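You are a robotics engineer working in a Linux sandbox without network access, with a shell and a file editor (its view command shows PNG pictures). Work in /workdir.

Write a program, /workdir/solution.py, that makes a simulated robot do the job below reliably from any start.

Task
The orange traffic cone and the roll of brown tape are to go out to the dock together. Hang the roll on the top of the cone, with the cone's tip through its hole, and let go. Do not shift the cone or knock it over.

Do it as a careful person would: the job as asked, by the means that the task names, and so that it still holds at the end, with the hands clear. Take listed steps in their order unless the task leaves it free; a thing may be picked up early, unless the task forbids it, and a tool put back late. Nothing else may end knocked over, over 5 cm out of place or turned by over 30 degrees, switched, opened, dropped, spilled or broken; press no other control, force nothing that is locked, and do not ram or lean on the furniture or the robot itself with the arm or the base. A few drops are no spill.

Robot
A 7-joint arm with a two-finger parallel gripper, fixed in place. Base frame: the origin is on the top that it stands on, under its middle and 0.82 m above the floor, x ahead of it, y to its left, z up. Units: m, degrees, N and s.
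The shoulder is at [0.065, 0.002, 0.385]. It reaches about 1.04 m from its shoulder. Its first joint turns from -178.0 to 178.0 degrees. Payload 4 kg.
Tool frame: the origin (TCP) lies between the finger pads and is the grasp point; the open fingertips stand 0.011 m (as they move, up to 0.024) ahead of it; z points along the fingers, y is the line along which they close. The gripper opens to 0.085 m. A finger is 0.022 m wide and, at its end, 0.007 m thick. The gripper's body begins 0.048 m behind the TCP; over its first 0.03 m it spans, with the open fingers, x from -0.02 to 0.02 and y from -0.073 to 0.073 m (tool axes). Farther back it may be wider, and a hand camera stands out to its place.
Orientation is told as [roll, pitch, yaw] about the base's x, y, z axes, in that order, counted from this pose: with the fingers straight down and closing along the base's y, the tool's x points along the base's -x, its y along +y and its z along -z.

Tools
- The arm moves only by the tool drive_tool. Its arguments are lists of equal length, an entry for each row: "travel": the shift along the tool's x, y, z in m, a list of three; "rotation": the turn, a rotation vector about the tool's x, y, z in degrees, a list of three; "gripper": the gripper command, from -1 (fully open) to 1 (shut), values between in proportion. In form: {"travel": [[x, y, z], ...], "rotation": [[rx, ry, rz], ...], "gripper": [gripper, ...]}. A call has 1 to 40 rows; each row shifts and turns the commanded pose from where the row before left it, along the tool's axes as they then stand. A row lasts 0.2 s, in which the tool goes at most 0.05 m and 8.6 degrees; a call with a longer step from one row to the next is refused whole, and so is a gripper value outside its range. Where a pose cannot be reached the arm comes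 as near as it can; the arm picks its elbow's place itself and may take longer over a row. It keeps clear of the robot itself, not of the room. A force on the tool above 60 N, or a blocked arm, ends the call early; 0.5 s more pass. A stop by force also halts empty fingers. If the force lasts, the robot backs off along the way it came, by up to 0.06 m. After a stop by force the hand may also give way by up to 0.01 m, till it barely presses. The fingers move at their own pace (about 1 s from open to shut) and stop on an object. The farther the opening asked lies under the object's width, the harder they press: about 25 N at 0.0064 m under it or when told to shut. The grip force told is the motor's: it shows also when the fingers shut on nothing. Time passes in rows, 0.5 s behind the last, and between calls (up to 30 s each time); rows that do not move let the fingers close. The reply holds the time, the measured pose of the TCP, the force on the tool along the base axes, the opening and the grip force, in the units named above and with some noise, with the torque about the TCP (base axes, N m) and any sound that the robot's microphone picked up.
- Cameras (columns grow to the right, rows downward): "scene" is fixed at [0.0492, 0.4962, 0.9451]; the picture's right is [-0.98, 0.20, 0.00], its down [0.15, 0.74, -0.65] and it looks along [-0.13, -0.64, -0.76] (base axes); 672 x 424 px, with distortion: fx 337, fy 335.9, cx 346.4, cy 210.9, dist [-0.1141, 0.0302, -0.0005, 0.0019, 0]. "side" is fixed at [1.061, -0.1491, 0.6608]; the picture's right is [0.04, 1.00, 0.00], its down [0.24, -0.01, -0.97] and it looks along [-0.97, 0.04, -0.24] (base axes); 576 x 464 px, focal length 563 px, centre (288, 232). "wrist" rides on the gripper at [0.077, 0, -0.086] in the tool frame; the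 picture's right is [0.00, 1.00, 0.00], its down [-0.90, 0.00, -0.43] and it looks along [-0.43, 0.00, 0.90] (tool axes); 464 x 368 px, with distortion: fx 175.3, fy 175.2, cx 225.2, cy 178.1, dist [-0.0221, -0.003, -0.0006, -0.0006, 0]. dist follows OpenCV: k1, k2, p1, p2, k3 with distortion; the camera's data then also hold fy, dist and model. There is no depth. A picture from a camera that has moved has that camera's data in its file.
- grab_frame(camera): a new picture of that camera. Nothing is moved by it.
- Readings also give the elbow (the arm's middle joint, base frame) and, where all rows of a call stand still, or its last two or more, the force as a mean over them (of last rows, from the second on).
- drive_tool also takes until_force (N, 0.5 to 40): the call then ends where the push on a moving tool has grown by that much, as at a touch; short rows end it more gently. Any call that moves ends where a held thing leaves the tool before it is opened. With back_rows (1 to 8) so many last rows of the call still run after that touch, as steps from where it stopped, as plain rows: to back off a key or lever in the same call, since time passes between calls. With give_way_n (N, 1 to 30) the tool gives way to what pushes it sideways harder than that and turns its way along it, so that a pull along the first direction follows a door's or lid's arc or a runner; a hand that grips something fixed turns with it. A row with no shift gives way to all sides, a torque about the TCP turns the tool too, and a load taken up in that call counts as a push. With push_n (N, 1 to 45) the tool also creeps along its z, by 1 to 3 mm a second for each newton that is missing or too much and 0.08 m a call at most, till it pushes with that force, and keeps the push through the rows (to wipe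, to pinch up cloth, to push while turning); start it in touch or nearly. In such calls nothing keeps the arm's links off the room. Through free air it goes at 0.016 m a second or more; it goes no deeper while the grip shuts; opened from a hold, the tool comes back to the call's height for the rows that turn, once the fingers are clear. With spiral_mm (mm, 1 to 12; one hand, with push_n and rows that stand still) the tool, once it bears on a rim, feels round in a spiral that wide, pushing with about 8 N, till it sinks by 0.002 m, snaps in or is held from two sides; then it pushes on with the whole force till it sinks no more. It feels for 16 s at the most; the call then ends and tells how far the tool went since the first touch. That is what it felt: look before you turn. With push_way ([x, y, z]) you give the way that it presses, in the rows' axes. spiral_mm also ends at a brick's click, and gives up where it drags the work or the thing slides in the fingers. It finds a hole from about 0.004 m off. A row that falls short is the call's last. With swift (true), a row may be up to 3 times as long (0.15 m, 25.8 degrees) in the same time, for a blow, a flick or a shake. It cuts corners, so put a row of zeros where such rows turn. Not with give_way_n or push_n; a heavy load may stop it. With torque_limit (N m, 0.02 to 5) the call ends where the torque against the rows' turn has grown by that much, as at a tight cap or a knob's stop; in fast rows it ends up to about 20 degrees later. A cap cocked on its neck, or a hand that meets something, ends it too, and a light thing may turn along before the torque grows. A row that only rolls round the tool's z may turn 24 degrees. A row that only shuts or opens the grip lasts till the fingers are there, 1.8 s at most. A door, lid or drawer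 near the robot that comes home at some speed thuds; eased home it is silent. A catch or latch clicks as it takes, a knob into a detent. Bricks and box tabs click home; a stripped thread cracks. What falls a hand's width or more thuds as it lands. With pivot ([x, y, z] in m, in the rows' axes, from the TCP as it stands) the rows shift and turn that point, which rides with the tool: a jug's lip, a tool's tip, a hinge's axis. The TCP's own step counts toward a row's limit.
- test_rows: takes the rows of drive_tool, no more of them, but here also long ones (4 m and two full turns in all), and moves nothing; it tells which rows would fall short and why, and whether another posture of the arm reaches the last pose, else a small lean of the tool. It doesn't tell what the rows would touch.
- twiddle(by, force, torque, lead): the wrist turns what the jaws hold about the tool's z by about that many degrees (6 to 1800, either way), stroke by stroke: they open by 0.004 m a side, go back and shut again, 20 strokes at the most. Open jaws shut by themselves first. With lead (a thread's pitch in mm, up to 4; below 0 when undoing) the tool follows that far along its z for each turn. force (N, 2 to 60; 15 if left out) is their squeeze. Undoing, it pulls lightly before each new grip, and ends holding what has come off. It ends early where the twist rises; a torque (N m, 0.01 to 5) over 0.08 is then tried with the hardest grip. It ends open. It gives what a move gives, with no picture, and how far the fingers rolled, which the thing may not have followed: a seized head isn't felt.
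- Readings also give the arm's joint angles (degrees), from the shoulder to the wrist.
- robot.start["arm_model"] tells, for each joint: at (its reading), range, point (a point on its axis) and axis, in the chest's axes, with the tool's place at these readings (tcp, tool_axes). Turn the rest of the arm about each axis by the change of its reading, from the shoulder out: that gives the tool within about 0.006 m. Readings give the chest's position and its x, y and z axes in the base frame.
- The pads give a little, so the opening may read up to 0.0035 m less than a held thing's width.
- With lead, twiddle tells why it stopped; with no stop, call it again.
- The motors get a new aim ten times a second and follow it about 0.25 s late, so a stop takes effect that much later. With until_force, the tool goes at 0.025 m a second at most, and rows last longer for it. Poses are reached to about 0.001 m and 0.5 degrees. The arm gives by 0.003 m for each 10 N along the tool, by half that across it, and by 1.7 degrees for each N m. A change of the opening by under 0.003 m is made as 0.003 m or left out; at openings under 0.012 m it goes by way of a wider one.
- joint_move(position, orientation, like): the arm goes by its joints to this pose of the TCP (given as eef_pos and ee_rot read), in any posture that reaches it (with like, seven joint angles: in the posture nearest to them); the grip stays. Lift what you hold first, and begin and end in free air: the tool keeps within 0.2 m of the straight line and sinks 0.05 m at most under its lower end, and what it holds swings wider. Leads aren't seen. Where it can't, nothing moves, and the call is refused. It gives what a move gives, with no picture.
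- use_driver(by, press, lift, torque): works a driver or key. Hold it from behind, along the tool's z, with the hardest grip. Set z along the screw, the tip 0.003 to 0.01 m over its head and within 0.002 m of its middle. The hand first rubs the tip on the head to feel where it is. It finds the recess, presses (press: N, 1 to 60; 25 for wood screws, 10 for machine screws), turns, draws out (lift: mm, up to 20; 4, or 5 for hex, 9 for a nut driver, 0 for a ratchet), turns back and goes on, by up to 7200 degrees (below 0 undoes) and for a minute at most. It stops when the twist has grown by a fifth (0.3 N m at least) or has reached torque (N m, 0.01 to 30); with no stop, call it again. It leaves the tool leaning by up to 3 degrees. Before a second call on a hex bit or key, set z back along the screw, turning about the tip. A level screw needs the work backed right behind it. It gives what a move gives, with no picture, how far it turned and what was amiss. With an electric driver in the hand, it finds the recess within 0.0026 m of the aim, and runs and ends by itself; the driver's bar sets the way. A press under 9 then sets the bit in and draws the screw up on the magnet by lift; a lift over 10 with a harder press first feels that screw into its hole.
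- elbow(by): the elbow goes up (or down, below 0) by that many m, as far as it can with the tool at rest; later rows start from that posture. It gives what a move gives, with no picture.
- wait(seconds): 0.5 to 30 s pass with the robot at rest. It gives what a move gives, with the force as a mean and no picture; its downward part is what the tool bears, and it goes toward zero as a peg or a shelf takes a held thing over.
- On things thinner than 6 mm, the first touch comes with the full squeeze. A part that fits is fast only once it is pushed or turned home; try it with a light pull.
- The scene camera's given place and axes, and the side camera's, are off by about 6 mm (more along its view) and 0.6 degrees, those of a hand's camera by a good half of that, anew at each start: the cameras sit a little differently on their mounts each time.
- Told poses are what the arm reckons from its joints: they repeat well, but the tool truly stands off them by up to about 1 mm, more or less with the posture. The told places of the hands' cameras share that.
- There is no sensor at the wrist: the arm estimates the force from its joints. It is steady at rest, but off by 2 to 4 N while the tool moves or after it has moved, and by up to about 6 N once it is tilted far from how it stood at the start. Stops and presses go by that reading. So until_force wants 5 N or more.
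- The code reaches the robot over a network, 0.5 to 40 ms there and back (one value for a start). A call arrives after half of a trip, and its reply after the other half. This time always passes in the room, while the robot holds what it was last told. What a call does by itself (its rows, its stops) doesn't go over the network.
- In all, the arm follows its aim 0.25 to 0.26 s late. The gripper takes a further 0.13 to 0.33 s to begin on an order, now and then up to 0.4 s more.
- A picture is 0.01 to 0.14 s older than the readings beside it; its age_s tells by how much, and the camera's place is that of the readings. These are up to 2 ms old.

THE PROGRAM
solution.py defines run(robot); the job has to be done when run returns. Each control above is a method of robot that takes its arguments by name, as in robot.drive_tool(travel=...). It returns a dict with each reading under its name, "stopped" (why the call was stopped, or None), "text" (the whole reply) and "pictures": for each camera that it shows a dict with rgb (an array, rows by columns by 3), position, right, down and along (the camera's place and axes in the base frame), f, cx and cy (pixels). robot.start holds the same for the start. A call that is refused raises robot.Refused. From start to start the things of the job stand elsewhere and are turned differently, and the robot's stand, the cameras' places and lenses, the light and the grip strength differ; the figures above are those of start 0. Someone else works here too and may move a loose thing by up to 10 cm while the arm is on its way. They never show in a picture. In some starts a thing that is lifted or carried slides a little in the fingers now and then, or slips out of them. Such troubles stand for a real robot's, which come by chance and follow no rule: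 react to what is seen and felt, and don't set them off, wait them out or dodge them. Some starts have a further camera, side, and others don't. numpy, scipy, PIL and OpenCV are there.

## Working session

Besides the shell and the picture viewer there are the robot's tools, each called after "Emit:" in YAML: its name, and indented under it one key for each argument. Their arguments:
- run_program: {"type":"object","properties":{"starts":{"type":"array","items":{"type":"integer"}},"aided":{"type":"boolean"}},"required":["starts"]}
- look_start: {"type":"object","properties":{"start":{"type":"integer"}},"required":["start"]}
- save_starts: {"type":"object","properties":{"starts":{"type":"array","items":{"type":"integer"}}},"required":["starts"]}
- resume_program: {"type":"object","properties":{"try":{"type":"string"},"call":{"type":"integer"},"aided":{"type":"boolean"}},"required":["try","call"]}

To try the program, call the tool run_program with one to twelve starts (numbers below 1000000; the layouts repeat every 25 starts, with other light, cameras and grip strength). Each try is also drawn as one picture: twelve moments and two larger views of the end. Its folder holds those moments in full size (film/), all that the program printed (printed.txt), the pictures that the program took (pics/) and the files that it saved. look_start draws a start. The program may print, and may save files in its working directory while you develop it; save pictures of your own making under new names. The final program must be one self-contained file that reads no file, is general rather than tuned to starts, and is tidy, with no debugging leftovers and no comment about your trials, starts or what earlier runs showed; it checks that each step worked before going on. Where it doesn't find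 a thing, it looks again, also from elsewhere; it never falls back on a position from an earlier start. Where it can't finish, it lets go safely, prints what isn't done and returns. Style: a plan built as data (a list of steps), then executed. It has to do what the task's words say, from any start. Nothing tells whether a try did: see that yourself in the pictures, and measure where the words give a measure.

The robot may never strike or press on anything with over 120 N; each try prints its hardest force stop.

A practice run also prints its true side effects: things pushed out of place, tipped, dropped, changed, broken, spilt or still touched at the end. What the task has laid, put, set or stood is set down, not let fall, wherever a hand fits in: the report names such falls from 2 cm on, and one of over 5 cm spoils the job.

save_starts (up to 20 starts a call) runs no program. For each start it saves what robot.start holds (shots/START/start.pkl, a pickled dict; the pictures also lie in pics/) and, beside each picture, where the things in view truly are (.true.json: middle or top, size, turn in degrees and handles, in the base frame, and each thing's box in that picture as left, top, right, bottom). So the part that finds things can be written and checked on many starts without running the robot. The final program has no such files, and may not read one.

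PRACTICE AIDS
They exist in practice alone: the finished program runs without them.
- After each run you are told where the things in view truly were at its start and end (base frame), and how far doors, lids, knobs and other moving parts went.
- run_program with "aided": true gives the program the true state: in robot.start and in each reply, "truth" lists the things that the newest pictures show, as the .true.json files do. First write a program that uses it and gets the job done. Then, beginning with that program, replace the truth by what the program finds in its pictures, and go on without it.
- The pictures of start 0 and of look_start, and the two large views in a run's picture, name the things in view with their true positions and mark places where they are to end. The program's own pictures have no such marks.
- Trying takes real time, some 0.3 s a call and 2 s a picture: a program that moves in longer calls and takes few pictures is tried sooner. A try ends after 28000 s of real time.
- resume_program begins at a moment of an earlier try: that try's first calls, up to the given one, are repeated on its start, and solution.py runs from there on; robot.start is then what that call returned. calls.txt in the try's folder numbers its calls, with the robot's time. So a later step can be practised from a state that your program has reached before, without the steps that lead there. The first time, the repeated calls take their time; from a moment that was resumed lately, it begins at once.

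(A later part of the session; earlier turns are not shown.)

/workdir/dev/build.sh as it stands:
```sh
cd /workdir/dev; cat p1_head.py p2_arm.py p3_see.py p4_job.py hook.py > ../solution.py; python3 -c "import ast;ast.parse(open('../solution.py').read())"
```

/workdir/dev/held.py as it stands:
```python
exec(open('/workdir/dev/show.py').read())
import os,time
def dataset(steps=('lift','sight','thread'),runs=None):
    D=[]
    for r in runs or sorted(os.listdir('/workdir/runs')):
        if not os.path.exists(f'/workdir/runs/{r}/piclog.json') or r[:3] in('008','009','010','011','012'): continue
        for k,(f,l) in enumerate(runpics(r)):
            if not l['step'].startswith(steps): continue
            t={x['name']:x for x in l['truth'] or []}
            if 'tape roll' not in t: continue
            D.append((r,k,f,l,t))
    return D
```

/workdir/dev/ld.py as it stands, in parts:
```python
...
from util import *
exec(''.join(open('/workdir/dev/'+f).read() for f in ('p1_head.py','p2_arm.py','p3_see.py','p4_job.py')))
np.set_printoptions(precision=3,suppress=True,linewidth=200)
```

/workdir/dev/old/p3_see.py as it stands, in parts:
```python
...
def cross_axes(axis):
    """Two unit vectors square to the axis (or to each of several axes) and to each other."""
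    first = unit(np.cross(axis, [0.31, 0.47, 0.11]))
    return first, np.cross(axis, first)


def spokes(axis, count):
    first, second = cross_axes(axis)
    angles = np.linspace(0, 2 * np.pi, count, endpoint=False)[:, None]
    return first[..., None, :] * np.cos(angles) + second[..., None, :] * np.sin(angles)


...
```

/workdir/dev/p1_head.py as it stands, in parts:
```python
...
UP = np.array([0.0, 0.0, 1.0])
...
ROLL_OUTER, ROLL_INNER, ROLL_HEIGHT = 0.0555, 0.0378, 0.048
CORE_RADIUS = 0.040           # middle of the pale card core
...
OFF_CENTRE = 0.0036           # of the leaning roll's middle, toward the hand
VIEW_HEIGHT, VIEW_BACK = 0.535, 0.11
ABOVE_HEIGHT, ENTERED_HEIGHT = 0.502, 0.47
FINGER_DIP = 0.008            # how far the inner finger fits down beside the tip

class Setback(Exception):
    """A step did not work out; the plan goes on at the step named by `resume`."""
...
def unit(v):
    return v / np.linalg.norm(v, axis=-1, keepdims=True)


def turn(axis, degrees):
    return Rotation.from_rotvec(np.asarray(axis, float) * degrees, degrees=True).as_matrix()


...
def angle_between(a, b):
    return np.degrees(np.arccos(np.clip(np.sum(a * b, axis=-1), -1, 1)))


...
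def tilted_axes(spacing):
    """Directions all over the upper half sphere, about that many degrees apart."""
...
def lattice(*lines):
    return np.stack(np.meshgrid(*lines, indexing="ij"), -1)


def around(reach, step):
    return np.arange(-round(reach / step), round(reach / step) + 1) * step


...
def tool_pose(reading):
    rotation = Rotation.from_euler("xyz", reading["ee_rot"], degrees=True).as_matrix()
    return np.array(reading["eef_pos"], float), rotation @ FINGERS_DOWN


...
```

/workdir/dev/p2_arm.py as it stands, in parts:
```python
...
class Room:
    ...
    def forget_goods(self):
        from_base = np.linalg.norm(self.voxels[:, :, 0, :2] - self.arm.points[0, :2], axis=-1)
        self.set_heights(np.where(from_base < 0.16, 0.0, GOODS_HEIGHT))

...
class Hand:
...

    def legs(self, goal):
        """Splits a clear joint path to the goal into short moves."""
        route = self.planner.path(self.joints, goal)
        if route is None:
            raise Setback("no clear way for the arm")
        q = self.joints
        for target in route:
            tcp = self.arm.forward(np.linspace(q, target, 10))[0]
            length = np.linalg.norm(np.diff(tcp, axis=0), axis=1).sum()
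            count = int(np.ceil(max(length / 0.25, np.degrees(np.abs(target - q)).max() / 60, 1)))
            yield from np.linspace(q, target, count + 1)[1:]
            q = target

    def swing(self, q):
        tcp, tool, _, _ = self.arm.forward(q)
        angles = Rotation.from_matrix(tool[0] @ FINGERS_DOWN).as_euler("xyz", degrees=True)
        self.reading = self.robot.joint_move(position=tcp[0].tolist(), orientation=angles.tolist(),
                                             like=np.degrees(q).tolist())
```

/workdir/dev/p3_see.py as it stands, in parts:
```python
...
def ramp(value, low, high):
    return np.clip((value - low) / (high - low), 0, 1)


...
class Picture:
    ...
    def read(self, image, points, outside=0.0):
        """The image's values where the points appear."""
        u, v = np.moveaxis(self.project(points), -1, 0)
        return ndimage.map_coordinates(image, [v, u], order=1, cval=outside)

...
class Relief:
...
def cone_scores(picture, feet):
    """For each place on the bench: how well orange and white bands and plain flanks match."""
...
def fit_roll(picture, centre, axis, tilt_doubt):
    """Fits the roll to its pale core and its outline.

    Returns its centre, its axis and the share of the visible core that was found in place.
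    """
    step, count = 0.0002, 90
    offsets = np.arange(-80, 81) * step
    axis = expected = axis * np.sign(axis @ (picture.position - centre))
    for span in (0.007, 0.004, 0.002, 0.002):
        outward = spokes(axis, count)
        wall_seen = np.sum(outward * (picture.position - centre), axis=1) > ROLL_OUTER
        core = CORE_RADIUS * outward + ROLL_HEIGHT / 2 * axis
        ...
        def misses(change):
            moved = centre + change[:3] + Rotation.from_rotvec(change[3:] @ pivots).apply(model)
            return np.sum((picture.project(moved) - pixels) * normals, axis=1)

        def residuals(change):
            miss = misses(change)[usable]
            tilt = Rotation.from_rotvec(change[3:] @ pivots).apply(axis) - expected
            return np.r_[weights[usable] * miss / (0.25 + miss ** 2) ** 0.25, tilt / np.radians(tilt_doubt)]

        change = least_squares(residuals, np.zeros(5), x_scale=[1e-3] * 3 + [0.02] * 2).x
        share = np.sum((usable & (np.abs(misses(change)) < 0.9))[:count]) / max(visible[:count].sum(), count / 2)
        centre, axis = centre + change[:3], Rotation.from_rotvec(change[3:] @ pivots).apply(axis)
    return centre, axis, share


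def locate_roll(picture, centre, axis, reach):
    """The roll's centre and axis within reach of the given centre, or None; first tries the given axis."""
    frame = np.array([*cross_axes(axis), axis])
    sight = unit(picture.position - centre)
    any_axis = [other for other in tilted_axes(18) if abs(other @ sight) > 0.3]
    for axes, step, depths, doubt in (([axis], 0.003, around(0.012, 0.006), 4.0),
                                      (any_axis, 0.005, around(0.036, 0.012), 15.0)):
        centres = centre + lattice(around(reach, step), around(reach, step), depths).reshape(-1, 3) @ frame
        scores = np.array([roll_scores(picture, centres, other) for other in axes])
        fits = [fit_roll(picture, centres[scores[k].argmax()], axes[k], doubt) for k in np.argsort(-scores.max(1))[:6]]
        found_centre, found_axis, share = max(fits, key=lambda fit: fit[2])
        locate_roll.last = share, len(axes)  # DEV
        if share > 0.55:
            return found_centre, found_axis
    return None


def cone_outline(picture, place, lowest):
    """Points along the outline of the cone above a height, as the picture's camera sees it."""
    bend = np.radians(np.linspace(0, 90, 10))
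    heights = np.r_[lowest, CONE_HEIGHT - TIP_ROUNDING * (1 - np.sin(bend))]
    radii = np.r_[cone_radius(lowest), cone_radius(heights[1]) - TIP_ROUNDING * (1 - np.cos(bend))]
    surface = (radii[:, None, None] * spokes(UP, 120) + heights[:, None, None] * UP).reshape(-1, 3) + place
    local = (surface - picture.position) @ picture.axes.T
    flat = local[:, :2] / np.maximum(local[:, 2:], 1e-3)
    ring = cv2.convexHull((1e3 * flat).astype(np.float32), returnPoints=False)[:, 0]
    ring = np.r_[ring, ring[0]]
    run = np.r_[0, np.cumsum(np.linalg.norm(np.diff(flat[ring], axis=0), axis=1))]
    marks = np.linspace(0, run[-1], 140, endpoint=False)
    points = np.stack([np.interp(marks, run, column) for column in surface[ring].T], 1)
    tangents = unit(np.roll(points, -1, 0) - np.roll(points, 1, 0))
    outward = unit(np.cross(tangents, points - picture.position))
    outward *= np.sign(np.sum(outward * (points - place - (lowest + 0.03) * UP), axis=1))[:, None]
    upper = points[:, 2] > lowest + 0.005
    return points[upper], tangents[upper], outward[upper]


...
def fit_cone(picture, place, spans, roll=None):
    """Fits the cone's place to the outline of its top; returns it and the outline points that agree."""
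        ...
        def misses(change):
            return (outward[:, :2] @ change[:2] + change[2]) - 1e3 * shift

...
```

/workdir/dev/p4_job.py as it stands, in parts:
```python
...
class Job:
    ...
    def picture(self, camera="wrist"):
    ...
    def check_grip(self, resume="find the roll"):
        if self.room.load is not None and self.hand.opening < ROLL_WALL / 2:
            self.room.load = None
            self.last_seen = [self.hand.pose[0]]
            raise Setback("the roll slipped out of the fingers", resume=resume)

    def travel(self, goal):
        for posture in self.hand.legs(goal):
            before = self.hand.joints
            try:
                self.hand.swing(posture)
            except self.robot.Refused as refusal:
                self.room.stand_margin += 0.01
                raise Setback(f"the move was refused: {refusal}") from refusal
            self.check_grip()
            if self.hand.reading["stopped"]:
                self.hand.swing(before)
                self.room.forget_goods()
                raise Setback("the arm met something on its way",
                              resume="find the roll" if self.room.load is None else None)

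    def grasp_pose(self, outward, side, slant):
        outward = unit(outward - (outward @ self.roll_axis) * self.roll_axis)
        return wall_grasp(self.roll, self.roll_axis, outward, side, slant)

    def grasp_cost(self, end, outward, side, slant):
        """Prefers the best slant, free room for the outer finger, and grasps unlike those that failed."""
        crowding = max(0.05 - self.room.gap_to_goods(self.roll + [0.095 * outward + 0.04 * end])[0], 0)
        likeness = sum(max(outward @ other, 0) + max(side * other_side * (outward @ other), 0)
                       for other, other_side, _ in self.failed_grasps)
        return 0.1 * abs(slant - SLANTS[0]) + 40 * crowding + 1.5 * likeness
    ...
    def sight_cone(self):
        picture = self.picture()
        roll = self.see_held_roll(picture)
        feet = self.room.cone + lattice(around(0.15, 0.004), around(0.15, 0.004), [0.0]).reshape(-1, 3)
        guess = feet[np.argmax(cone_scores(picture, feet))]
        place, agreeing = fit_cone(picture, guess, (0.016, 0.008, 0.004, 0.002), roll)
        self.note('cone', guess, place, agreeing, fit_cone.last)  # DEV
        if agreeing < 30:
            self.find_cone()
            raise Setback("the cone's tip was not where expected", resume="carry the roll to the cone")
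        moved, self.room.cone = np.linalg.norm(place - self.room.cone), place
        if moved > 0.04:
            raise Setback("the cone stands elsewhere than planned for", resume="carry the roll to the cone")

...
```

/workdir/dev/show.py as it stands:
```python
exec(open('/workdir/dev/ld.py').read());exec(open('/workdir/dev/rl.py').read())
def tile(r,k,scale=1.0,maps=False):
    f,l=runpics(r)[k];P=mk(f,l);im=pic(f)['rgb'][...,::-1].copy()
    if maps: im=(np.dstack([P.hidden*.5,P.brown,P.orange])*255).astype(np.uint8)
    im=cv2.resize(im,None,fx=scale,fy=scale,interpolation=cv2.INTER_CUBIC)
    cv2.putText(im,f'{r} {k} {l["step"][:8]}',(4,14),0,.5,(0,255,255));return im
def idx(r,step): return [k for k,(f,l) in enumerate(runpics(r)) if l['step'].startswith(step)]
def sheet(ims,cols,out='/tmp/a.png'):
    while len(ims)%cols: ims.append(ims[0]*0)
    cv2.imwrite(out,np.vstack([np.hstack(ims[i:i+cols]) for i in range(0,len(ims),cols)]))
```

```bash
cd /workdir/dev; python3 - <<'E'
s=open('p3_see.py').read()
old=s[s.index('def locate_roll('):s.index('def cone_outline(')]
new='''def core_scores(picture, centres, axis):
    """For each centre: the share of a roll's near face that is brown round a paler core."""
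    scores = np.zeros(len(centres))
    faces = centres + ROLL_HEIGHT / 2 * axis * np.sign(axis @ (picture.position - centres.mean(0)))
    likely = picture.read(picture.near_brown, faces) > 0.5
    core, tape = (faces[likely, None] + radius * spokes(axis, 20) for radius in (CORE_RADIUS, CORE_RADIUS + 0.006))
    paler = ramp(picture.read(picture.grey, core) / (picture.read(picture.grey, tape) + 10), 1.0, 1.3)
    scores[likely] = (paler * picture.read(picture.brown, tape)).mean(1)
    return scores


def locate_roll(picture, centre, axis, reach):
    """The roll's centre and axis within reach of the given centre, or None; first tries the given axis."""
    frame = np.array([*cross_axes(axis), axis])
    sight = unit(picture.position - centre)
    any_axis = [other for other in tilted_axes(18) if abs(other @ sight) > 0.3]
    best = fit_roll(picture, centre, axis, tilt_doubt=4.0)
    for axes, step, depths, doubt in (([axis], 0.003, around(0.012, 0.004), 4.0),
                                      (any_axis, 0.005, around(0.036, 0.012), 15.0)):
        centres = centre + lattice(around(reach, step), around(reach, step), depths).reshape(-1, 3) @ frame
        outline, core = (np.array([score(picture, centres, other) for other in axes])
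                         for score in (roll_scores, core_scores))
        fits = [fit_roll(picture, centres[scores[k].argmax()], axes[k], doubt)
                for scores in (outline + core, core) for k in np.argsort(-scores.max(1))[:4]]
        best = max([best] + fits, key=lambda fit: fit[2])
        locate_roll.last = best[2], len(axes)  # DEV
        if best[2] > 0.7:
            break
    return best[:2] if best[2] > 0.55 else None


'''
open('p3_see.py','w').write(s.replace(old,new))
E
echo 'fit_cone.last = 0, 0' >> hook.py
cat > t2.py <<'E'
exec(open('/workdir/dev/held.py').read())
D=dataset();rng=np.random.default_rng(int(sys.argv[1]));bad=0;n=0
for r,k,f,l,t in D:
    if l['reading']['grip_width']<.012: continue
    P=mk(f,l);tcp,tool=tool_pose(l['reading']);c=np.array(t['tape roll']['centre'])
    ref=max([fit_roll(P,c,tool@np.array([np.sin(np.radians(a)),0,-np.cos(np.radians(a))]),8) for a in (29,41)],key=lambda f:f[2])
    out=[]
    for amp in (0.2,1,1.5):
        ax=turn(tool[:,1],rng.uniform(-12,12)*amp)@ref[1]
        g=ref[0]+tool@(rng.uniform(-1,1,3)*[.008,.002,.008]*amp)
        t0=time.time();s=locate_roll(P,g,ax,0.018);n+=1
        if s is None: out.append('NONE');bad+=1;continue
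        e=1e3*np.linalg.norm(s[0]-ref[0]);a=angle_between(s[1],ref[1]);bad+=e>1.5 or a>3
        out.append('%.1fmm %.1fd %.2f/%d %.1fs%s'%(e,a,*locate_roll.last,time.time()-t0,' BAD' if e>1.5 or a>3 else ''))
    print(r,k,'ref %.2f'%ref[2],' | '.join(out))
print(bad,n)
E
python3 t2.py 0
```

```text
006_start0 10 ref 0.91 0.1mm 0.1d 0.91/1 0.2s | 0.1mm 0.4d 0.91/1 0.2s | 0.1mm 0.2d 0.91/1 0.2s
006_start0 11 ref 0.98 0.0mm 0.1d 0.98/1 0.2s | 0.1mm 0.4d 0.96/1 0.2s | 0.0mm 0.3d 0.98/1 0.2s
006_start1 9 ref 1.00 0.1mm 0.1d 1.00/1 0.2s | 0.1mm 0.2d 1.00/1 0.2s | 0.1mm 0.5d 0.98/1 0.2s
006_start1 10 ref 0.91 0.2mm 0.1d 0.91/1 0.2s | 0.2mm 0.1d 0.91/1 0.2s | 0.0mm 0.1d 0.91/1 0.2s
006_start15 10 ref 0.76 0.0mm 0.0d 0.76/1 0.2s | 0.1mm 0.7d 0.73/1 0.2s | 0.1mm 0.2d 0.76/1 0.2s
006_start15 11 ref 0.86 0.1mm 0.2d 0.86/1 0.2s | 0.1mm 0.1d 0.86/1 0.2s | 0.1mm 0.4d 0.86/1 0.2s
007_start12 22 ref 0.76 0.0mm 0.1d 0.76/1 0.2s | 0.1mm 0.1d 0.76/1 0.2s | 0.1mm 0.2d 0.76/1 0.2s
007_start12 23 ref 0.84 0.1mm 0.2d 0.84/1 0.2s | 0.1mm 0.5d 0.84/1 0.2s | 0.2mm 0.8d 0.84/1 0.2s
007_start25 7 ref 0.94 0.1mm 0.1d 0.92/1 0.2s | 0.1mm 0.1d 0.94/1 0.2s | 0.0mm 0.1d 0.94/1 0.2s
007_start25 8 ref 0.81 0.0mm 0.1d 0.81/1 0.2s | 0.0mm 0.2d 0.83/1 0.2s | 0.1mm 0.4d 0.79/1 0.1s
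007_start4 7 ref 0.69 0.1mm 0.3d 0.69/45 1.1s | 0.1mm 0.2d 0.69/49 1.1s | 13.7mm 18.4d 0.72/45 1.0s BAD
007_start4 8 ref 0.82 0.1mm 0.5d 0.79/1 0.2s | 0.1mm 0.5d 0.79/1 0.2s | 0.1mm 0.5d 0.79/1 0.2s
007_start6 21 ref 0.70 0.2mm 0.3d 0.70/44 1.0s | 15.7mm 17.8d 0.81/45 1.0s BAD | 0.1mm 0.5d 0.71/1 0.2s
007_start6 29 ref 0.90 0.0mm 0.1d 0.90/1 0.2s | 0.0mm 0.1d 0.90/1 0.2s | 0.1mm 0.5d 0.88/1 0.2s
007_start6 30 ref 0.83 0.1mm 0.2d 0.81/1 0.2s | 0.0mm 0.1d 0.81/1 0.2s | 0.1mm 0.3d 0.81/1 0.2s
013_start0 8 ref 0.96 0.0mm 0.1d 0.96/1 0.2s | 0.1mm 0.2d 0.96/1 0.2s | 0.0mm 0.1d 0.96/1 0.2s
013_start0 9 ref 0.89 0.0mm 0.1d 0.89/1 0.2s | 0.1mm 0.4d 0.89/1 0.2s | 0.1mm 0.4d 0.89/1 0.2s
013_start0 10 ref 0.80 0.1mm 0.2d 0.76/1 0.2s | 0.1mm 0.2d 0.76/1 0.2s | 0.1mm 0.4d 0.78/1 0.2s
013_start0 11 ref 0.87 0.1mm 0.2d 0.84/1 0.2s | 0.2mm 0.6d 0.82/1 0.2s | 0.2mm 0.8d 0.82/1 0.3s
013_start0 12 ref 0.82 0.2mm 0.3d 0.82/1 0.2s | 0.0mm 0.2d 0.82/1 0.2s | 0.1mm 0.3d 0.82/1 0.2s
013_start11 15 ref 0.89 0.0mm 0.0d 0.89/1 0.2s | 0.0mm 0.2d 0.89/1 0.2s | 0.3mm 0.9d 0.89/1 0.2s
013_start11 16 ref 0.78 0.1mm 0.3d 0.78/1 0.2s | 0.1mm 0.5d 0.78/1 0.2s | 0.2mm 0.6d 0.78/1 0.2s
013_start11 17 ref 0.89 0.1mm 0.0d 0.89/1 0.2s | 0.5mm 0.3d 0.91/1 0.2s | 0.2mm 0.4d 0.91/1 0.3s
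013_start11 18 ref 0.94 0.1mm 0.1d 0.94/1 0.2s | 0.2mm 0.1d 0.94/1 0.2s | 0.3mm 0.7d 0.92/1 0.2s
013_start11 19 ref 0.90 0.0mm 0.1d 0.90/1 0.2s | 0.0mm 0.0d 0.90/1 0.2s | 0.3mm 0.8d 0.98/1 0.3s
013_start12 10 ref 0.96 0.1mm 0.1d 0.96/1 0.2s | 0.0mm 0.1d 0.96/1 0.2s | 0.1mm 0.6d 0.96/1 0.2s
013_start12 11 ref 1.00 0.1mm 0.1d 1.00/1 0.2s | 0.1mm 0.1d 1.00/1 0.2s | 0.0mm 0.1d 1.00/1 0.2s
013_start13 8 ref 0.67 18.5mm 20.6d 0.79/48 1.2s BAD | 0.1mm 0.1d 0.66/47 1.1s | 19.6mm 19.5d 0.84/46 1.0s BAD
013_start13 9 ref 0.80 0.2mm 0.1d 0.76/1 0.2s | 0.2mm 0.7d 0.80/1 0.2s | 0.2mm 0.1d 0.80/1 0.2s
013_start13 10 ref 0.77 0.1mm 0.1d 0.77/1 0.2s | 0.3mm 0.3d 0.77/1 0.2s | 0.7mm 0.5d 0.77/1 0.2s
013_start13 11 ref 0.82 0.1mm 0.1d 0.86/1 0.2s | 0.5mm 0.5d 0.88/1 0.3s | 0.1mm 0.3d 0.84/1 0.2s
013_start13 12 ref 0.84 0.1mm 0.1d 0.84/1 0.2s | 0.1mm 0.3d 0.82/1 0.3s | 0.2mm 0.7d 0.82/1 0.3s
013_start2 10 ref 0.78 0.0mm 0.2d 0.78/1 0.2s | 0.1mm 0.3d 0.76/1 0.2s | 0.1mm 0.3d 0.78/1 0.2s
013_start2 11 ref 0.96 0.2mm 0.4d 0.96/1 0.2s | 0.0mm 0.2d 0.93/1 0.2s | 0.1mm 0.1d 0.91/1 0.2s
013_start2 12 ref 0.84 0.1mm 0.3d 0.84/1 0.2s | 0.2mm 0.6d 0.80/1 0.2s | 0.2mm 0.7d 0.82/1 0.2s
013_start2 13 ref 0.90 0.0mm 0.1d 0.90/1 0.2s | 0.1mm 0.1d 0.91/1 0.2s | 0.2mm 0.7d 0.85/1 0.2s
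013_start2 21 ref 0.82 0.0mm 0.0d 0.82/1 0.2s | 0.0mm 0.0d 0.82/1 0.2s | 0.0mm 0.1d 0.82/1 0.2s
013_start2 22 ref 0.91 0.0mm 0.0d 0.91/1 0.2s | 0.1mm 0.2d 0.91/1 0.2s | 0.1mm 0.4d 0.91/1 0.2s
013_start2 23 ref 0.96 0.0mm 0.1d 0.96/1 0.2s | 0.2mm 0.7d 0.96/1 0.2s | 0.2mm 0.6d 0.96/1 0.2s
013_start2 24 ref 0.89 0.2mm 0.1d 0.89/1 0.2s | 0.1mm 0.1d 0.91/1 0.2s | 0.1mm 0.5d 0.87/1 0.2s
013_start2 25 ref 0.87 0.0mm 0.3d 0.82/1 0.2s | 0.1mm 0.3d 0.80/1 0.2s | 0.1mm 0.3d 0.84/1 0.2s
013_start2 33 ref 1.00 0.2mm 0.2d 0.96/1 0.2s | 0.1mm 0.1d 1.00/1 0.2s | 0.1mm 0.4d 1.00/1 0.2s
013_start2 34 ref 0.91 0.1mm 0.2d 0.91/1 0.2s | 0.1mm 0.6d 0.91/1 0.2s | 0.2mm 0.7d 0.91/1 0.2s
013_start2 35 ref 0.80 0.0mm 0.2d 0.82/1 0.2s | 0.0mm 0.0d 0.80/1 0.2s | 0.1mm 0.1d 0.80/1 0.2s
013_start2 36 ref 0.76 0.1mm 0.1d 0.76/1 0.2s | 0.2mm 0.4d 0.82/1 0.2s | 0.1mm 0.1d 0.76/1 0.2s
013_start2 37 ref 0.76 0.1mm 0.1d 0.76/1 0.2s | 0.3mm 0.3d 0.82/1 0.2s | 0.2mm 0.2d 0.76/1 0.2s
013_start5 14 ref 0.93 0.0mm 0.1d 0.93/1 0.2s | 0.1mm 0.4d 0.93/1 0.2s | 0.1mm 0.1d 0.93/1 0.2s
013_start5 15 ref 0.87 0.1mm 0.1d 0.87/1 0.2s | 0.1mm 0.3d 0.82/1 0.2s | 0.1mm 0.7d 0.87/1 0.2s
013_start5 23 ref 0.89 0.1mm 0.2d 0.89/1 0.2s | 0.1mm 0.3d 0.89/1 0.2s | 0.1mm 0.3d 0.89/1 0.2s
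013_start5 24 ref 0.83 0.4mm 0.3d 0.80/1 0.2s | 0.2mm 0.5d 0.78/1 0.2s | 0.2mm 0.5d 0.80/1 0.2s
013_start5 25 ref 0.85 0.1mm 0.2d 0.85/1 0.2s | 0.2mm 0.6d 0.85/1 0.2s | 0.1mm 0.6d 0.91/1 0.2s
013_start5 26 ref 0.82 0.0mm 0.1d 0.82/1 0.2s | 0.1mm 0.4d 0.82/1 0.2s | 0.1mm 0.5d 0.82/1 0.2s
013_start5 27 ref 0.82 0.0mm 0.2d 0.82/1 0.2s | 0.2mm 0.7d 0.79/1 0.2s | 0.2mm 0.7d 0.83/1 0.2s
4 159
```

```bash
cd /workdir/dev; python3 - <<'E'
s=open('p3_see.py').read()
s=s.replace('''        share = np.sum((usable & (np.abs(misses(change)) < 0.9))[:count]) / max(visible[:count].sum(), count / 2)
''','''        in_place = (usable & (np.abs(misses(change)) < 0.9)).reshape(2, count).sum(1)
        shares = in_place / np.maximum(visible.reshape(2, count).sum(1), count / 2)
        share = shares[0]; fit_roll.shares = shares
''')
open('/tmp/p3x.py','w').write(s)
E
cat > t3.py <<'E'
exec(open('/workdir/dev/held.py').read())
exec(open('/tmp/p3x.py').read())
D=dataset(('lift','sight','thread','reach','strad','check'))
for r,k,f,l,t in D:
    if l['reading']['grip_width']<.012: continue
    P=mk(f,l);tcp,tool=tool_pose(l['reading']);c=np.array(t['tape roll']['centre'])
    if l['step'].startswith(('lift','sight','thread')): axs=[tool@np.array([np.sin(np.radians(a)),0,-np.cos(np.radians(a))]) for a in (29,41)]
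    else: axs=[UP]
    ref=max([fit_roll(P,c,a,8) for a in axs],key=lambda f:f[2])
    ref=fit_roll(P,ref[0],ref[1],8)
    if ref[2]==0: print(r,k,l['step'][:6],'zero');continue
    s1=fit_roll.shares
    # mirrored pose
    face=ref[0]+ROLL_HEIGHT/2*ref[1]; sight=unit(P.position-face)
    ax=unit(2*(ref[1]@sight)*sight-ref[1])
    m=fit_roll(P,face-ROLL_HEIGHT/2*ax,ax,15)
    print(r,k,l['step'][:6],s1.round(2),'err %.0f'%(1e3*np.linalg.norm(ref[0]-c)),'| mirror',fit_roll.shares.round(2) if m[2] else 0,'%.0fmm %.0fd'%(1e3*np.linalg.norm(m[0]-ref[0]),angle_between(m[1],ref[1])))
E
python3 t3.py
```

```text
006_start0 7 reach  [0.84 0.74] err 3 | mirror [0.83 0.74] 1mm 1d
006_start0 8 stradd [0.99 0.7 ] err 4 | mirror [0.99 0.04] 9mm 33d
006_start0 9 stradd [0.9  0.54] err 4 | mirror [0.8  0.04] 9mm 40d
006_start0 10 lift t [0.91 0.96] err 4 | mirror [0.91 0.96] 0mm 0d
006_start0 11 sight  [0.98 0.65] err 5 | mirror [0.89 0.13] 10mm 38d
006_start0 16 check  [1.   0.72] err 6 | mirror [1.   0.72] 0mm 0d
006_start1 4 reach  [1. 1.] err 3 | mirror [1. 1.] 0mm 0d
006_start1 5 stradd [1. 1.] err 17 | mirror [1.   0.96] 0mm 0d
006_start1 6 reach  [0.89 1.  ] err 4 | mirror [0.89 1.  ] 1mm 1d
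006_start1 7 stradd [1.   0.88] err 3 | mirror [1.   0.13] 9mm 34d
006_start1 8 stradd [0.97 1.  ] err 3 | mirror [0.94 0.03] 10mm 41d
006_start1 9 lift t [1. 1.] err 3 | mirror [0.76 0.13] 23mm 46d
006_start1 10 sight  [0.91 0.73] err 3 | mirror [0.8  0.17] 18mm 37d
006_start1 15 check  [1.   0.89] err 4 | mirror [1.   0.88] 0mm 1d
006_start15 7 reach  [0.72 0.96] err 8 | mirror [0.7  0.97] 0mm 0d
006_start15 8 stradd [0.81 0.97] err 6 | mirror [0.77 0.13] 7mm 27d
006_start15 9 stradd [0.76 0.95] err 6 | mirror [0.71 0.06] 11mm 42d
006_start15 10 lift t [0.76 1.  ] err 5 | mirror [0.75 0.06] 8mm 24d
006_start15 11 sight  [0.86 0.55] err 6 | mirror [0.67 0.12] 30mm 46d
006_start15 16 check  [0.97 0.78] err 6 | mirror [0.97 0.78] 0mm 0d
007_start12 19 reach  [0.94 0.9 ] err 5 | mirror [0.94 0.9 ] 0mm 0d
007_start12 20 stradd [0.92 0.93] err 5 | mirror [0.92 0.93] 0mm 0d
007_start12 21 stradd [0.87 1.  ] err 4 | mirror [0.85 0.05] 9mm 38d
007_start12 22 lift t [0.76 0.94] err 5 | mirror [0.72 0.07] 19mm 42d
007_start12 23 sight  [0.82 0.62] err 4 | mirror [0.57 0.11] 14mm 48d
007_start12 28 check  [0.92 0.74] err 5 | mirror [0.91 0.73] 0mm 0d
007_start13 4 reach  [1. 1.] err 5 | mirror [1. 1.] 0mm 0d
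007_start13 5 stradd [1. 1.] err 5 | mirror [1.   0.06] 8mm 32d
007_start13 6 reach  [1. 1.] err 5 | mirror [1. 1.] 0mm 0d
007_start13 7 reach  [0.98 1.  ] err 5 | mirror [0.98 1.  ] 0mm 0d
007_start25 4 reach  [0.85 0.76] err 3 | mirror [0.85 0.76] 0mm 1d
007_start25 5 stradd [0.99 0.67] err 2 | mirror [0.94 0.03] 8mm 32d
007_start25 6 stradd [1.   0.56] err 2 | mirror [0.85 0.04] 10mm 43d
007_start25 7 lift t [0.94 0.94] err 2 | mirror [0.9  0.92] 0mm 0d
007_start25 8 sight  [0.81 0.59] err 2 | mirror [0.84 0.05] 10mm 42d
007_start25 13 check  [0.95 0.87] err 1 | mirror [0.95 0.81] 1mm 1d
007_start4 4 reach  [0.97 1.  ] err 5 | mirror [0.97 1.  ] 0mm 0d
007_start4 5 stradd [0.92 0.98] err 5 | mirror [0.87 0.07] 8mm 30d
007_start4 6 stradd [0.8 1. ] err 5 | mirror [0.78 0.09] 9mm 39d
007_start4 7 lift t [0.69 0.96] err 4 | mirror [0.76 0.14] 11mm 30d
007_start4 8 sight  [0.79 0.7 ] err 5 | mirror [0.79 0.12] 13mm 28d
007_start4 13 check  [1.   0.84] err 6 | mirror [1.   0.84] 0mm 1d
007_start6 4 reach  [0.97 1.  ] err 7 | mirror [0.97 1.  ] 0mm 0d
007_start6 5 stradd [0.94 1.  ] err 6 | mirror [0.97 0.07] 8mm 30d
007_start6 6 stradd [0.97 1.  ] err 6 | mirror [1.  0.1] 8mm 36d
007_start6 11 reach  [0.9  0.97] err 6 | mirror [0.9  0.97] 0mm 0d
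007_start6 12 stradd [0.83 0.94] err 6 | mirror [0.87 0.09] 8mm 29d
007_start6 13 stradd [0.89 0.98] err 6 | mirror [0.95 0.03] 8mm 36d
007_start6 18 reach  [0.69 0.97] err 5 | mirror [0.69 0.97] 0mm 0d
007_start6 19 stradd [0.71 1.  ] err 5 | mirror [0.7 1. ] 0mm 0d
007_start6 20 stradd [0.6 1. ] err 5 | mirror [0.72 0.06] 9mm 38d
007_start6 21 lift t [0.68 0.98] err 5 | mirror [0.73 0.07] 22mm 40d
007_start6 26 reach  [0.89 1.  ] err 5 | mirror [0.89 1.  ] 0mm 0d
007_start6 27 stradd [0.86 0.97] err 5 | mirror [0.85 0.97] 0mm 0d
007_start6 28 stradd [0.76 1.  ] err 5 | mirror [0.75 0.06] 10mm 41d
007_start6 29 lift t [0.9  0.96] err 5 | mirror [1.   0.14] 7mm 31d
007_start6 30 sight  [0.77 0.76] err 5 | mirror [0.75 0.05] 9mm 41d
007_start6 35 check  [1.  0.8] err 6 | mirror [1.  0.8] 0mm 0d
013_start0 5 reach  [0.98 0.84] err 4 | mirror [0.98 0.8 ] 0mm 0d
013_start0 6 stradd [1.   0.81] err 3 | mirror [1.  0.1] 10mm 36d
013_start0 7 stradd [0.97 0.92] err 4 | mirror [0.97 0.05] 10mm 43d
013_start0 8 lift t [0.96 1.  ] err 4 | mirror [0.96 1.  ] 0mm 0d
013_start0 9 sight  [0.89 0.52] err 5 | mirror [0.78 0.11] 15mm 49d
013_start0 10 thread [0.76 0.75] err 4 | mirror [0.47 0.13] 17mm 52d
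013_start0 11 thread [0.87 0.92] err 5 | mirror [0.63 0.2 ] 7mm 39d
013_start0 12 thread [0.82 0.71] err 5 | mirror [0.49 0.21] 19mm 55d
013_start0 14 check  [0.95 0.82] err 5 | mirror [0.97 0.81] 0mm 0d
013_start11 5 reach  [0.93 0.79] err 12 | mirror [0.94 0.79] 0mm 0d
013_start11 6 stradd [0.97 0.82] err 10 | mirror [0.99 0.15] 9mm 35d
013_start11 7 stradd [0.81 0.74] err 9 | mirror [0.71 0.09] 11mm 45d
013_start11 12 reach  [0.94 0.93] err 11 | mirror [0.94 0.96] 0mm 0d
013_start11 13 stradd [0.97 0.93] err 9 | mirror [0.97 0.93] 0mm 0d
013_start11 14 stradd [0.97 0.88] err 9 | mirror [0.97 0.07] 9mm 36d
013_start11 15 lift t [0.89 0.88] err 9 | mirror [0.89 0.88] 0mm 0d
013_start11 16 sight  [0.78 0.71] err 9 | mirror [0.56 0.08] 17mm 53d
013_start11 17 thread [0.91 0.88] err 9 | mirror [0.83 0.2 ] 12mm 45d
013_start11 18 thread [0.94 0.81] err 10 | mirror [0.93 0.13] 11mm 37d
013_start11 19 thread [0.92 0.86] err 8 | mirror [0.67 0.04] 37mm 57d
013_start11 21 check  [1.   0.82] err 11 | mirror [1.   0.83] 0mm 0d
013_start12 5 reach  [0.94 0.93] err 4 | mirror [0.94 0.93] 0mm 0d
013_start12 6 stradd [0.74 0.8 ] err 5 | mirror [0.83 0.08] 21mm 67d
013_start12 7 reach  [0.89 0.97] err 6 | mirror [0.89 0.97] 0mm 1d
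013_start12 8 stradd [0.98 0.98] err 4 | mirror [0.98 0.98] 0mm 0d
013_start12 9 stradd [0.93 1.  ] err 4 | mirror [0.64 0.11] 18mm 40d
013_start12 10 lift t [0.98 0.98] err 4 | mirror [0.83 0.18] 15mm 40d
013_start12 11 sight  [1.   0.71] err 3 | mirror [0.96 0.05] 8mm 35d
013_start13 5 reach  [1. 1.] err 4 | mirror [1. 1.] 0mm 0d
013_start13 6 stradd [0.97 1.  ] err 5 | mirror [0.99 0.06] 9mm 33d
013_start13 7 stradd [1.   0.98] err 5 | mirror [0.89 0.04] 9mm 42d
013_start13 8 lift t [0.62 1.  ] err 5 | mirror [0.62 1.  ] 0mm 0d
013_start13 9 sight  [0.76 0.59] err 7 | mirror [0.8  0.59] 0mm 0d
013_start13 10 thread [0.75 0.83] err 8 | mirror [0.66 0.02] 38mm 55d
013_start13 11 thread [0.86 0.86] err 8 | mirror [0.55 0.1 ] 43mm 58d
013_start13 12 thread [0.82 0.75] err 8 | mirror [0.63 0.04] 34mm 55d
013_start13 14 check  [1.   0.93] err 7 | mirror [0.97 0.93] 0mm 0d
013_start2 5 reach  [0.76 1.  ] err 4 | mirror [0.76 1.  ] 0mm 0d
013_start2 6 stradd [0.97 1.  ] err 3 | mirror [0.96 0.06] 9mm 34d
013_start2 7 reach  [0.8 1. ] err 3 | mirror [0.8 1. ] 0mm 1d
013_start2 8 stradd [0.79 1.  ] err 3 | mirror [0.69 0.1 ] 13mm 42d
013_start2 9 stradd [0.6 1. ] err 3 | mirror [0.68 0.01] 13mm 49d
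013_start2 10 lift t [0.78 1.  ] err 3 | mirror [0.73 0.05] 16mm 42d
013_start2 11 sight  [0.96 0.79] err 4 | mirror [0.69 0.17] 26mm 49d
013_start2 12 sight  [0.82 0.98] err 4 | mirror [0.96 0.14] 9mm 34d
013_start2 13 thread [0.88 0.9 ] err 3 | mirror [0.62 0.17] 20mm 49d
013_start2 18 reach  [0.73 1.  ] err 4 | mirror [0.73 1.  ] 0mm 0d
013_start2 19 stradd [0.79 1.  ] err 3 | mirror [0.81 0.13] 8mm 29d
013_start2 20 stradd [0.59 1.  ] err 3 | mirror [0.67 0.15] 13mm 48d
013_start2 21 lift t [0.8 1. ] err 2 | mirror [0.71 0.15] 15mm 50d
013_start2 22 sight  [0.91 0.71] err 3 | mirror [0.54 0.22] 28mm 31d
013_start2 23 sight  [0.96 0.77] err 3 | mirror [0.93 0.73] 1mm 1d
013_start2 24 thread [0.87 0.9 ] err 4 | mirror [0.67 0.06] 40mm 53d
013_start2 25 thread [0.8  0.94] err 4 | mirror [0.51 0.1 ] 31mm 28d
013_start2 30 reach  [1. 1.] err 3 | mirror [1. 1.] 0mm 0d
013_start2 31 stradd [1. 1.] err 3 | mirror [0.97 0.12] 8mm 32d
013_start2 32 stradd [1.   0.97] err 3 | mirror [1.   0.13] 9mm 40d
013_start2 33 lift t [1. 1.] err 3 | mirror [0.96 1.  ] 0mm 0d
013_start2 34 sight  [0.89 0.63] err 3 | mirror [0.96 0.05] 11mm 33d
013_start2 35 thread [0.82 0.88] err 3 | mirror [0.74 0.86] 0mm 0d
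013_start2 36 thread [0.76 0.88] err 3 | mirror [0.73 0.06] 33mm 56d
013_start2 37 thread [0.8  0.88] err 3 | mirror [0.67 0.02] 37mm 59d
013_start2 39 check  [1.   0.88] err 4 | mirror [1.   0.23] 9mm 28d
013_start5 5 reach  [1. 1.] err 8 | mirror [1. 1.] 0mm 0d
013_start5 6 stradd zero
013_start5 11 reach  [1. 1.] err 7 | mirror [1. 1.] 0mm 0d
013_start5 12 stradd [0.96 1.  ] err 6 | mirror [0.97 0.1 ] 8mm 30d
013_start5 13 stradd [0.95 0.94] err 6 | mirror [0.94 0.2 ] 8mm 35d
013_start5 14 lift t [0.93 0.98] err 5 | mirror [0.93 0.98] 0mm 0d
013_start5 15 sight  [0.87 0.76] err 6 | mirror [0.84 0.13] 10mm 31d
013_start5 20 reach  [1. 1.] err 7 | mirror [1. 1.] 0mm 0d
013_start5 21 stradd [0.97 1.  ] err 6 | mirror [0.94 0.12] 8mm 29d
013_start5 22 stradd [1. 1.] err 6 | mirror [0.95 0.13] 8mm 36d
013_start5 23 lift t [0.89 1.  ] err 5 | mirror [0.89 1.  ] 0mm 0d
013_start5 24 sight  [0.81 0.73] err 5 | mirror [0.88 0.16] 9mm 39d
013_start5 25 thread [0.85 0.9 ] err 5 | mirror [0.98 0.11] 9mm 36d
013_start5 26 thread [0.82 0.92] err 5 | mirror [0.88 0.11] 9mm 37d
013_start5 27 thread [0.82 0.88] err 4 | mirror [0.89 0.11] 11mm 35d
013_start5 29 check  [0.95 0.73] err 5 | mirror [0.95 0.72] 0mm 0d
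```

```bash
cd /workdir/dev; python3 - <<'E'
s=open('p3_see.py').read()
s=s.replace('''        share = np.sum((usable & (np.abs(misses(change)) < 0.9))[:count]) / max(visible[:count].sum(), count / 2)
''','''        in_place = (usable & (np.abs(misses(change)) < 0.9)).reshape(2, count).sum(1)
        share = np.sqrt(np.prod(in_place / np.maximum(visible.reshape(2, count).sum(1), count / 2)))
''')
s=s.replace('the share of the visible core that was found in place.','the share of the visible core and outline that was found in place.')
s=s.replace("if best[2] > 0.7:","if best[2] > 0.65:")
open('p3_see.py','w').write(s)

s=open('p1_head.py').read()
s=s.replace('VIEW_HEIGHT, VIEW_BACK = 0.535, 0.11','VIEW_HEIGHT, VIEW_BACK = 0.535, 0.135').replace('FINGER_DIP = 0.008 ','FINGER_DIP = 0.012 ')
open('p1_head.py','w').write(s)

s=open('p2_arm.py').read()
s=s.replace('''    def legs(self, goal):
        """Splits a clear joint path to the goal into short moves."""''','''    def legs(self, goal, fineness):
        """Splits a clear joint path to the goal into short moves."""''')
s=s.replace("count = int(np.ceil(max(length / 0.25, np.degrees(np.abs(target - q)).max() / 60, 1)))","count = int(np.ceil(fineness * max(length / 0.25, np.degrees(np.abs(target - q)).max() / 60, 0.1)))")
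open('p2_arm.py','w').write(s)

s=open('p4_job.py').read()
old=s[s.index('    def travel(self, goal):'):s.index('    def grasp_pose(')]
new='''    def travel(self, goal):
        """Goes to a posture; where a move is refused, tries a wider way in shorter legs."""
        for attempt in range(3):
            self.room.stand_margin = 0.015 * attempt
            try:
                return self.follow(self.hand.legs(goal, fineness=1 + attempt))
            except self.robot.Refused as refusal:
                print(f"a move was refused: {refusal}")
            finally:
                self.room.stand_margin = 0.0
        raise Setback("the arm does not take the way")

    def follow(self, postures):
        for posture in postures:
            before = self.hand.joints
            self.hand.swing(posture)
            self.check_grip()
            if self.hand.reading["stopped"]:
                self.hand.swing(before)
                self.room.forget_goods()
                raise Setback("the arm met something on its way",
                              resume="find the roll" if self.room.load is None else None)

'''
s=s.replace(old,new)
s=s.replace('''        guess = feet[np.argmax(cone_scores(picture, feet))]
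        place, agreeing = fit_cone(picture, guess, (0.016, 0.008, 0.004, 0.002), roll)
        self.note('cone', guess, place, agreeing, fit_cone.last)  # DEV
''','''        guesses = self.room.cone, feet[np.argmax(cone_scores(picture, feet))]
        place, agreeing = max((fit_cone(picture, guess, (0.016, 0.008, 0.004, 0.002), roll) for guess in guesses),
                              key=lambda fit: fit[1])
        self.note('cone', *guesses, place, agreeing, fit_cone.last)  # DEV
''')
open('p4_job.py','w').write(s)
E
python3 t2.py 1 | grep -E "BAD|NONE|^[0-9]+ [0-9]+$"; sh build.sh
```

```text
0 159
```

Emit:
run_program:
  starts: [12,3,7,8,9,10,14,16,17,18]
  aided: true

```text
start 12: the program ran to its end; ended at 55 s after 47 calls; force stops 0; side effects: none; picture: runs/014_start12/film.png
truly, at the start (base frame, m): tape roll middle [0.87, 0.104, 0.024], turned -133.0 degrees; traffic cone middle [0.535, 0.126, 0.23], turned -170.0 degrees
truly, at the end (base frame, m): tape roll middle [0.537, 0.125, 0.429], turned -85.0 degrees; traffic cone middle [0.535, 0.126, 0.23], turned -170.0 degrees
   14 survey 1.6002 [0.8802 0.0968 0.024 ] [0. 0. 1.] true [0.87  0.104 0.024] 0
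   14 grasp [ 0.2009 -0.9796  0.    ] 1 30.0 [ 0.047  17.5075  1.6358] [ -9.3649  70.2208 -34.0357  47.2379  37.9898  40.129   -7.286 ] 
   27 place [ 0.766  -0.6428  0.    ] [ 0.0791 21.0755  0.3009] [-59.367   40.7197 -91.1225  61.3261  17.3187  95.1989  45.3224] 
Done: the roll hangs on the cone.

start 3: the program ran to its end; ended at 64 s after 48 calls; force stops 0; side effects: none; picture: runs/014_start3/film.png
truly, at the start (base frame, m): tape roll middle [0.677, 0.156, 0.024], turned 3.0 degrees; traffic cone middle [0.374, -0.002, 0.23], turned -179.0 degrees
truly, at the end (base frame, m): tape roll middle [0.375, -0.003, 0.429], turned 104.0 degrees; traffic cone middle [0.374, -0.002, 0.23], turned -179.0 degrees
   13 survey 1.589 [0.6741 0.161  0.024 ] [0. 0. 1.] true [0.677 0.156 0.024] 0
   13 grasp [-0.8942 -0.4476  0.    ] 1 30.0 [ 0.0585 27.6655  0.6074] [ 63.0055  90.3799 100.6569  78.8432 -70.321   79.9888 -47.7752] 
   27 place [ 0.5   -0.866  0.   ] [ 0.0802 19.4072  0.4653] [ 31.9805 -17.6359  70.63    88.7104 -14.6366  97.5928  77.035 ] 
Done: the roll hangs on the cone.

start 7: the program ran to its end; ended at 57 s after 47 calls; force stops 0; side effects: none; picture: runs/014_start7/film.png
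truly, at the start (base frame, m): tape roll middle [0.729, 0.052, 0.024], turned -38.0 degrees; traffic cone middle [0.436, 0.107, 0.23], turned -84.0 degrees
truly, at the end (base frame, m): tape roll middle [0.438, 0.105, 0.43], turned -27.0 degrees; traffic cone middle [0.436, 0.107, 0.23], turned -84.0 degrees
   14 survey 1.5842 [0.7308 0.0577 0.024 ] [0. 0. 1.] true [0.729 0.052 0.024] 0
   14 grasp [ 0.6638 -0.7479  0.    ] 1 30.0 [ 0.0601 31.5404  0.5917] [ -0.4182  55.2423  15.245   75.4478 -55.8142  43.1163  88.622 ] 
   27 place [ 0.6428 -0.766   0.    ] [ 0.0695 18.7535  0.2206] [-13.0812  -0.8732  22.881   85.9004 -30.4552  98.2465  86.3852] 
Done: the roll hangs on the cone.

start 8: the program ran to its end; ended at 70 s after 53 calls; force stops 0; side effects: none; picture: runs/014_start8/film.png
truly, at the start (base frame, m): tape roll middle [0.751, 0.138, 0.024], turned 127.0 degrees; traffic cone middle [0.408, 0.057, 0.23], turned -136.0 degrees
truly, at the end (base frame, m): tape roll middle [0.408, 0.054, 0.431], turned 176.0 degrees; traffic cone middle [0.408, 0.057, 0.23], turned -136.0 degrees
   13 survey 1.5519 [0.7551 0.1397 0.024 ] [0. 0. 1.] true [0.751 0.138 0.024] 0
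   13 grasp [0.0594 0.9982 0.    ] -1 30.0 [ 0.0596 33.4385  0.5473] [ 24.3335  53.2639   8.2198  79.012   15.0801  21.1191 -37.1837] 
straddle its wall: the roll has moved
   20 grasp [-0.5506 -0.8348  0.    ] 1 30.0 [ 0.0591 30.947   0.2937] [ 35.3491  64.2323  51.3993  74.2058 -40.1354  36.1338 -19.7673] 
   32 place [ 0.1736 -0.9848  0.    ] [ 0.0783 34.2963  0.3282] [ 22.7182 -31.7472  27.7955 102.4059  -2.0923  80.4529  21.3857] 
Done: the roll hangs on the cone.

start 9: the program ran to its end; ended at 58 s after 47 calls; force stops 0; side effects: none; picture: runs/014_start9/film.png
truly, at the start (base frame, m): tape roll middle [0.688, 0.095, 0.024], turned -156.0 degrees; traffic cone middle [0.332, 0.04, 0.23], turned 118.0 degrees
truly, at the end (base frame, m): tape roll middle [0.334, 0.038, 0.429], turned -77.0 degrees; traffic cone middle [0.332, 0.04, 0.23], turned 118.0 degrees
   14 survey 1.6057 [0.6887 0.097  0.024 ] [0. 0. 1.] true [0.688 0.095 0.024] 0
   14 grasp [-0.3158 -0.9488  0.    ] 1 30.0 [ 0.06   41.855   0.5279] [ 51.5181  64.9821  69.6166 102.8499 -86.2759  39.8488  34.9652] 
   27 place [ 0.766  -0.6428  0.    ] [ 0.0758 16.7615  0.3512] [ 27.2451 -17.6677  60.2853  90.6853 -14.951  100.2385  81.3552] 
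Done: the roll hangs on the cone.

start 10: the program ran to its end; ended at 64 s after 49 calls; force stops 0; side effects: none; picture: runs/014_start10/film.png
truly, at the start (base frame, m): tape roll middle [0.704, 0.195, 0.024], turned 44.0 degrees; traffic cone middle [0.319, 0.12, 0.23], turned -108.0 degrees
truly, at the end (base frame, m): tape roll middle [0.316, 0.121, 0.431], turned 107.0 degrees; traffic cone middle [0.319, 0.12, 0.23], turned -108.0 degrees
   15 survey 1.5969 [0.6959 0.1978 0.024 ] [0. 0. 1.] true [0.704 0.195 0.024] 0
   15 grasp [0.3158 0.9488 0.    ] -1 30.0 [ 0.0569 33.2075  0.8359] [ 58.0607  65.5559  58.0358  78.7336 -47.5421  37.8609 -17.7529] 
   28 place [-0.866  0.5    0.   ] [ 0.0776 22.3916  0.3879] [ 41.5238 -47.4144   8.4645 106.3849   4.2383  89.1328  12.0822] 
Done: the roll hangs on the cone.

start 14: the program ran to its end; ended at 95 s after 67 calls; force stops 0; side effects: none; picture: runs/014_start14/film.png
truly, at the start (base frame, m): tape roll middle [0.784, 0.219, 0.024], turned -169.0 degrees; traffic cone middle [0.349, 0.033, 0.23], turned -54.0 degrees
truly, at the end (base frame, m): tape roll middle [0.346, 0.034, 0.431], turned -139.0 degrees; traffic cone middle [0.349, 0.033, 0.23], turned -54.0 degrees
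   13 survey 1.5845 [0.7914 0.2195 0.024 ] [0. 0. 1.] true [0.784 0.219 0.024] 0
   13 grasp [-0.2009  0.9796  0.    ] -1 30.0 [ 0.0593 28.5937  1.5137] [ 41.0014  62.4519  41.0452  69.5737 -54.2646  33.7674  23.7364] 
   21 roll share 0.40/45 w 0.0483 NONE ERR [0.737 0.248 0.024] true tilt 0
straddle its wall: the roll is not where it was
   33 survey 1.5621 [0.7356 0.2535 0.024 ] [0. 0. 1.] true [0.737 0.248 0.024] 0
   33 grasp [-0.4476  0.8942  0.    ] -1 30.0 [ 0.0626 35.3795  0.1867] [ 42.1187  55.5477  34.5356  83.2584 -66.4111  29.3395  53.2753] 
   46 place [-0.9397  0.342   0.    ] [ 0.0768 21.2314  0.3345] [ 21.73   -31.4508  42.6025  97.2969  -7.6033  95.7686  77.1642] 
Done: the roll hangs on the cone.

start 16: the program ran to its end; ended at 59 s after 46 calls; force stops 0; side effects: none; picture: runs/014_start16/film.png
truly, at the start (base frame, m): tape roll middle [0.619, 0.176, 0.024], turned 91.0 degrees; traffic cone middle [0.277, 0.17, 0.23], turned 93.0 degrees
truly, at the end (base frame, m): tape roll middle [0.274, 0.17, 0.431], turned 86.0 degrees; traffic cone middle [0.277, 0.17, 0.23], turned 93.0 degrees
   13 survey 1.55 [0.6159 0.177  0.024 ] [0. 0. 1.] true [0.619 0.176 0.024] 0
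   13 grasp [-0.9982  0.0594  0.    ] -1 30.0 [ 0.0703 41.4264  0.2814] [  3.4254  46.7157   2.376   95.1854 -46.9327  45.7848 120.5827] 
   26 place [-1.  0.  0.] [ 0.0764 18.2282  0.2774] [ 18.7897 -27.8018  30.769  100.5732 -15.9419  98.7718  89.3138] 
Done: the roll hangs on the cone.

start 17: the program ran to its end; ended at 61 s after 49 calls; force stops 0; side effects: none; picture: runs/014_start17/film.png
truly, at the start (base frame, m): tape roll middle [0.845, 0.083, 0.024], turned 33.0 degrees; traffic cone middle [0.388, 0.018, 0.23], turned -20.0 degrees
truly, at the end (base frame, m): tape roll middle [0.386, 0.016, 0.43], turned 55.0 degrees; traffic cone middle [0.388, 0.018, 0.23], turned -20.0 degrees
   14 survey 1.5459 [0.8415 0.0848 0.024 ] [0. 0. 1.] true [0.845 0.083 0.024] 0
   14 grasp [-0.5506 -0.8348  0.    ] 1 30.0 [ 0.0391 24.6027  2.257 ] [ 24.8021  62.8948  29.7978  61.4705  -6.9517  37.9267 -43.8303] 
   28 place [-0.342  -0.9397  0.    ] [ 0.0772 26.8522  0.3288] [ 19.5146 -38.7468   1.7653 106.4338  11.1671  83.6434 -30.0421] 
Done: the roll hangs on the cone.

start 18: the program ran to its end; ended at 66 s after 50 calls; force stops 0; side effects: none; picture: runs/014_start18/film.png
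truly, at the start (base frame, m): tape roll middle [0.753, 0.252, 0.024], turned 116.0 degrees; traffic cone middle [0.431, 0.052, 0.23], turned -149.0 degrees
truly, at the end (base frame, m): tape roll middle [0.431, 0.05, 0.43], turned 104.0 degrees; traffic cone middle [0.431, 0.052, 0.23], turned -149.0 degrees
   14 survey 1.5198 [0.7573 0.2575 0.024 ] [0. 0. 1.] true [0.753 0.252 0.024] 0
   14 grasp [ 0.2009 -0.9796  0.    ] 1 30.0 [ 0.0381 32.5182  2.7182] [ 18.6699  53.8676   1.0993  77.2067   7.5713  19.281  -13.2125] 
   28 place [-0.1736 -0.9848  0.    ] [ 0.0789 31.2701  0.2853] [ 13.6992 -33.4839   8.7483 105.7056   2.9098  76.975   -6.7144] 
Done: the roll hangs on the cone.
```

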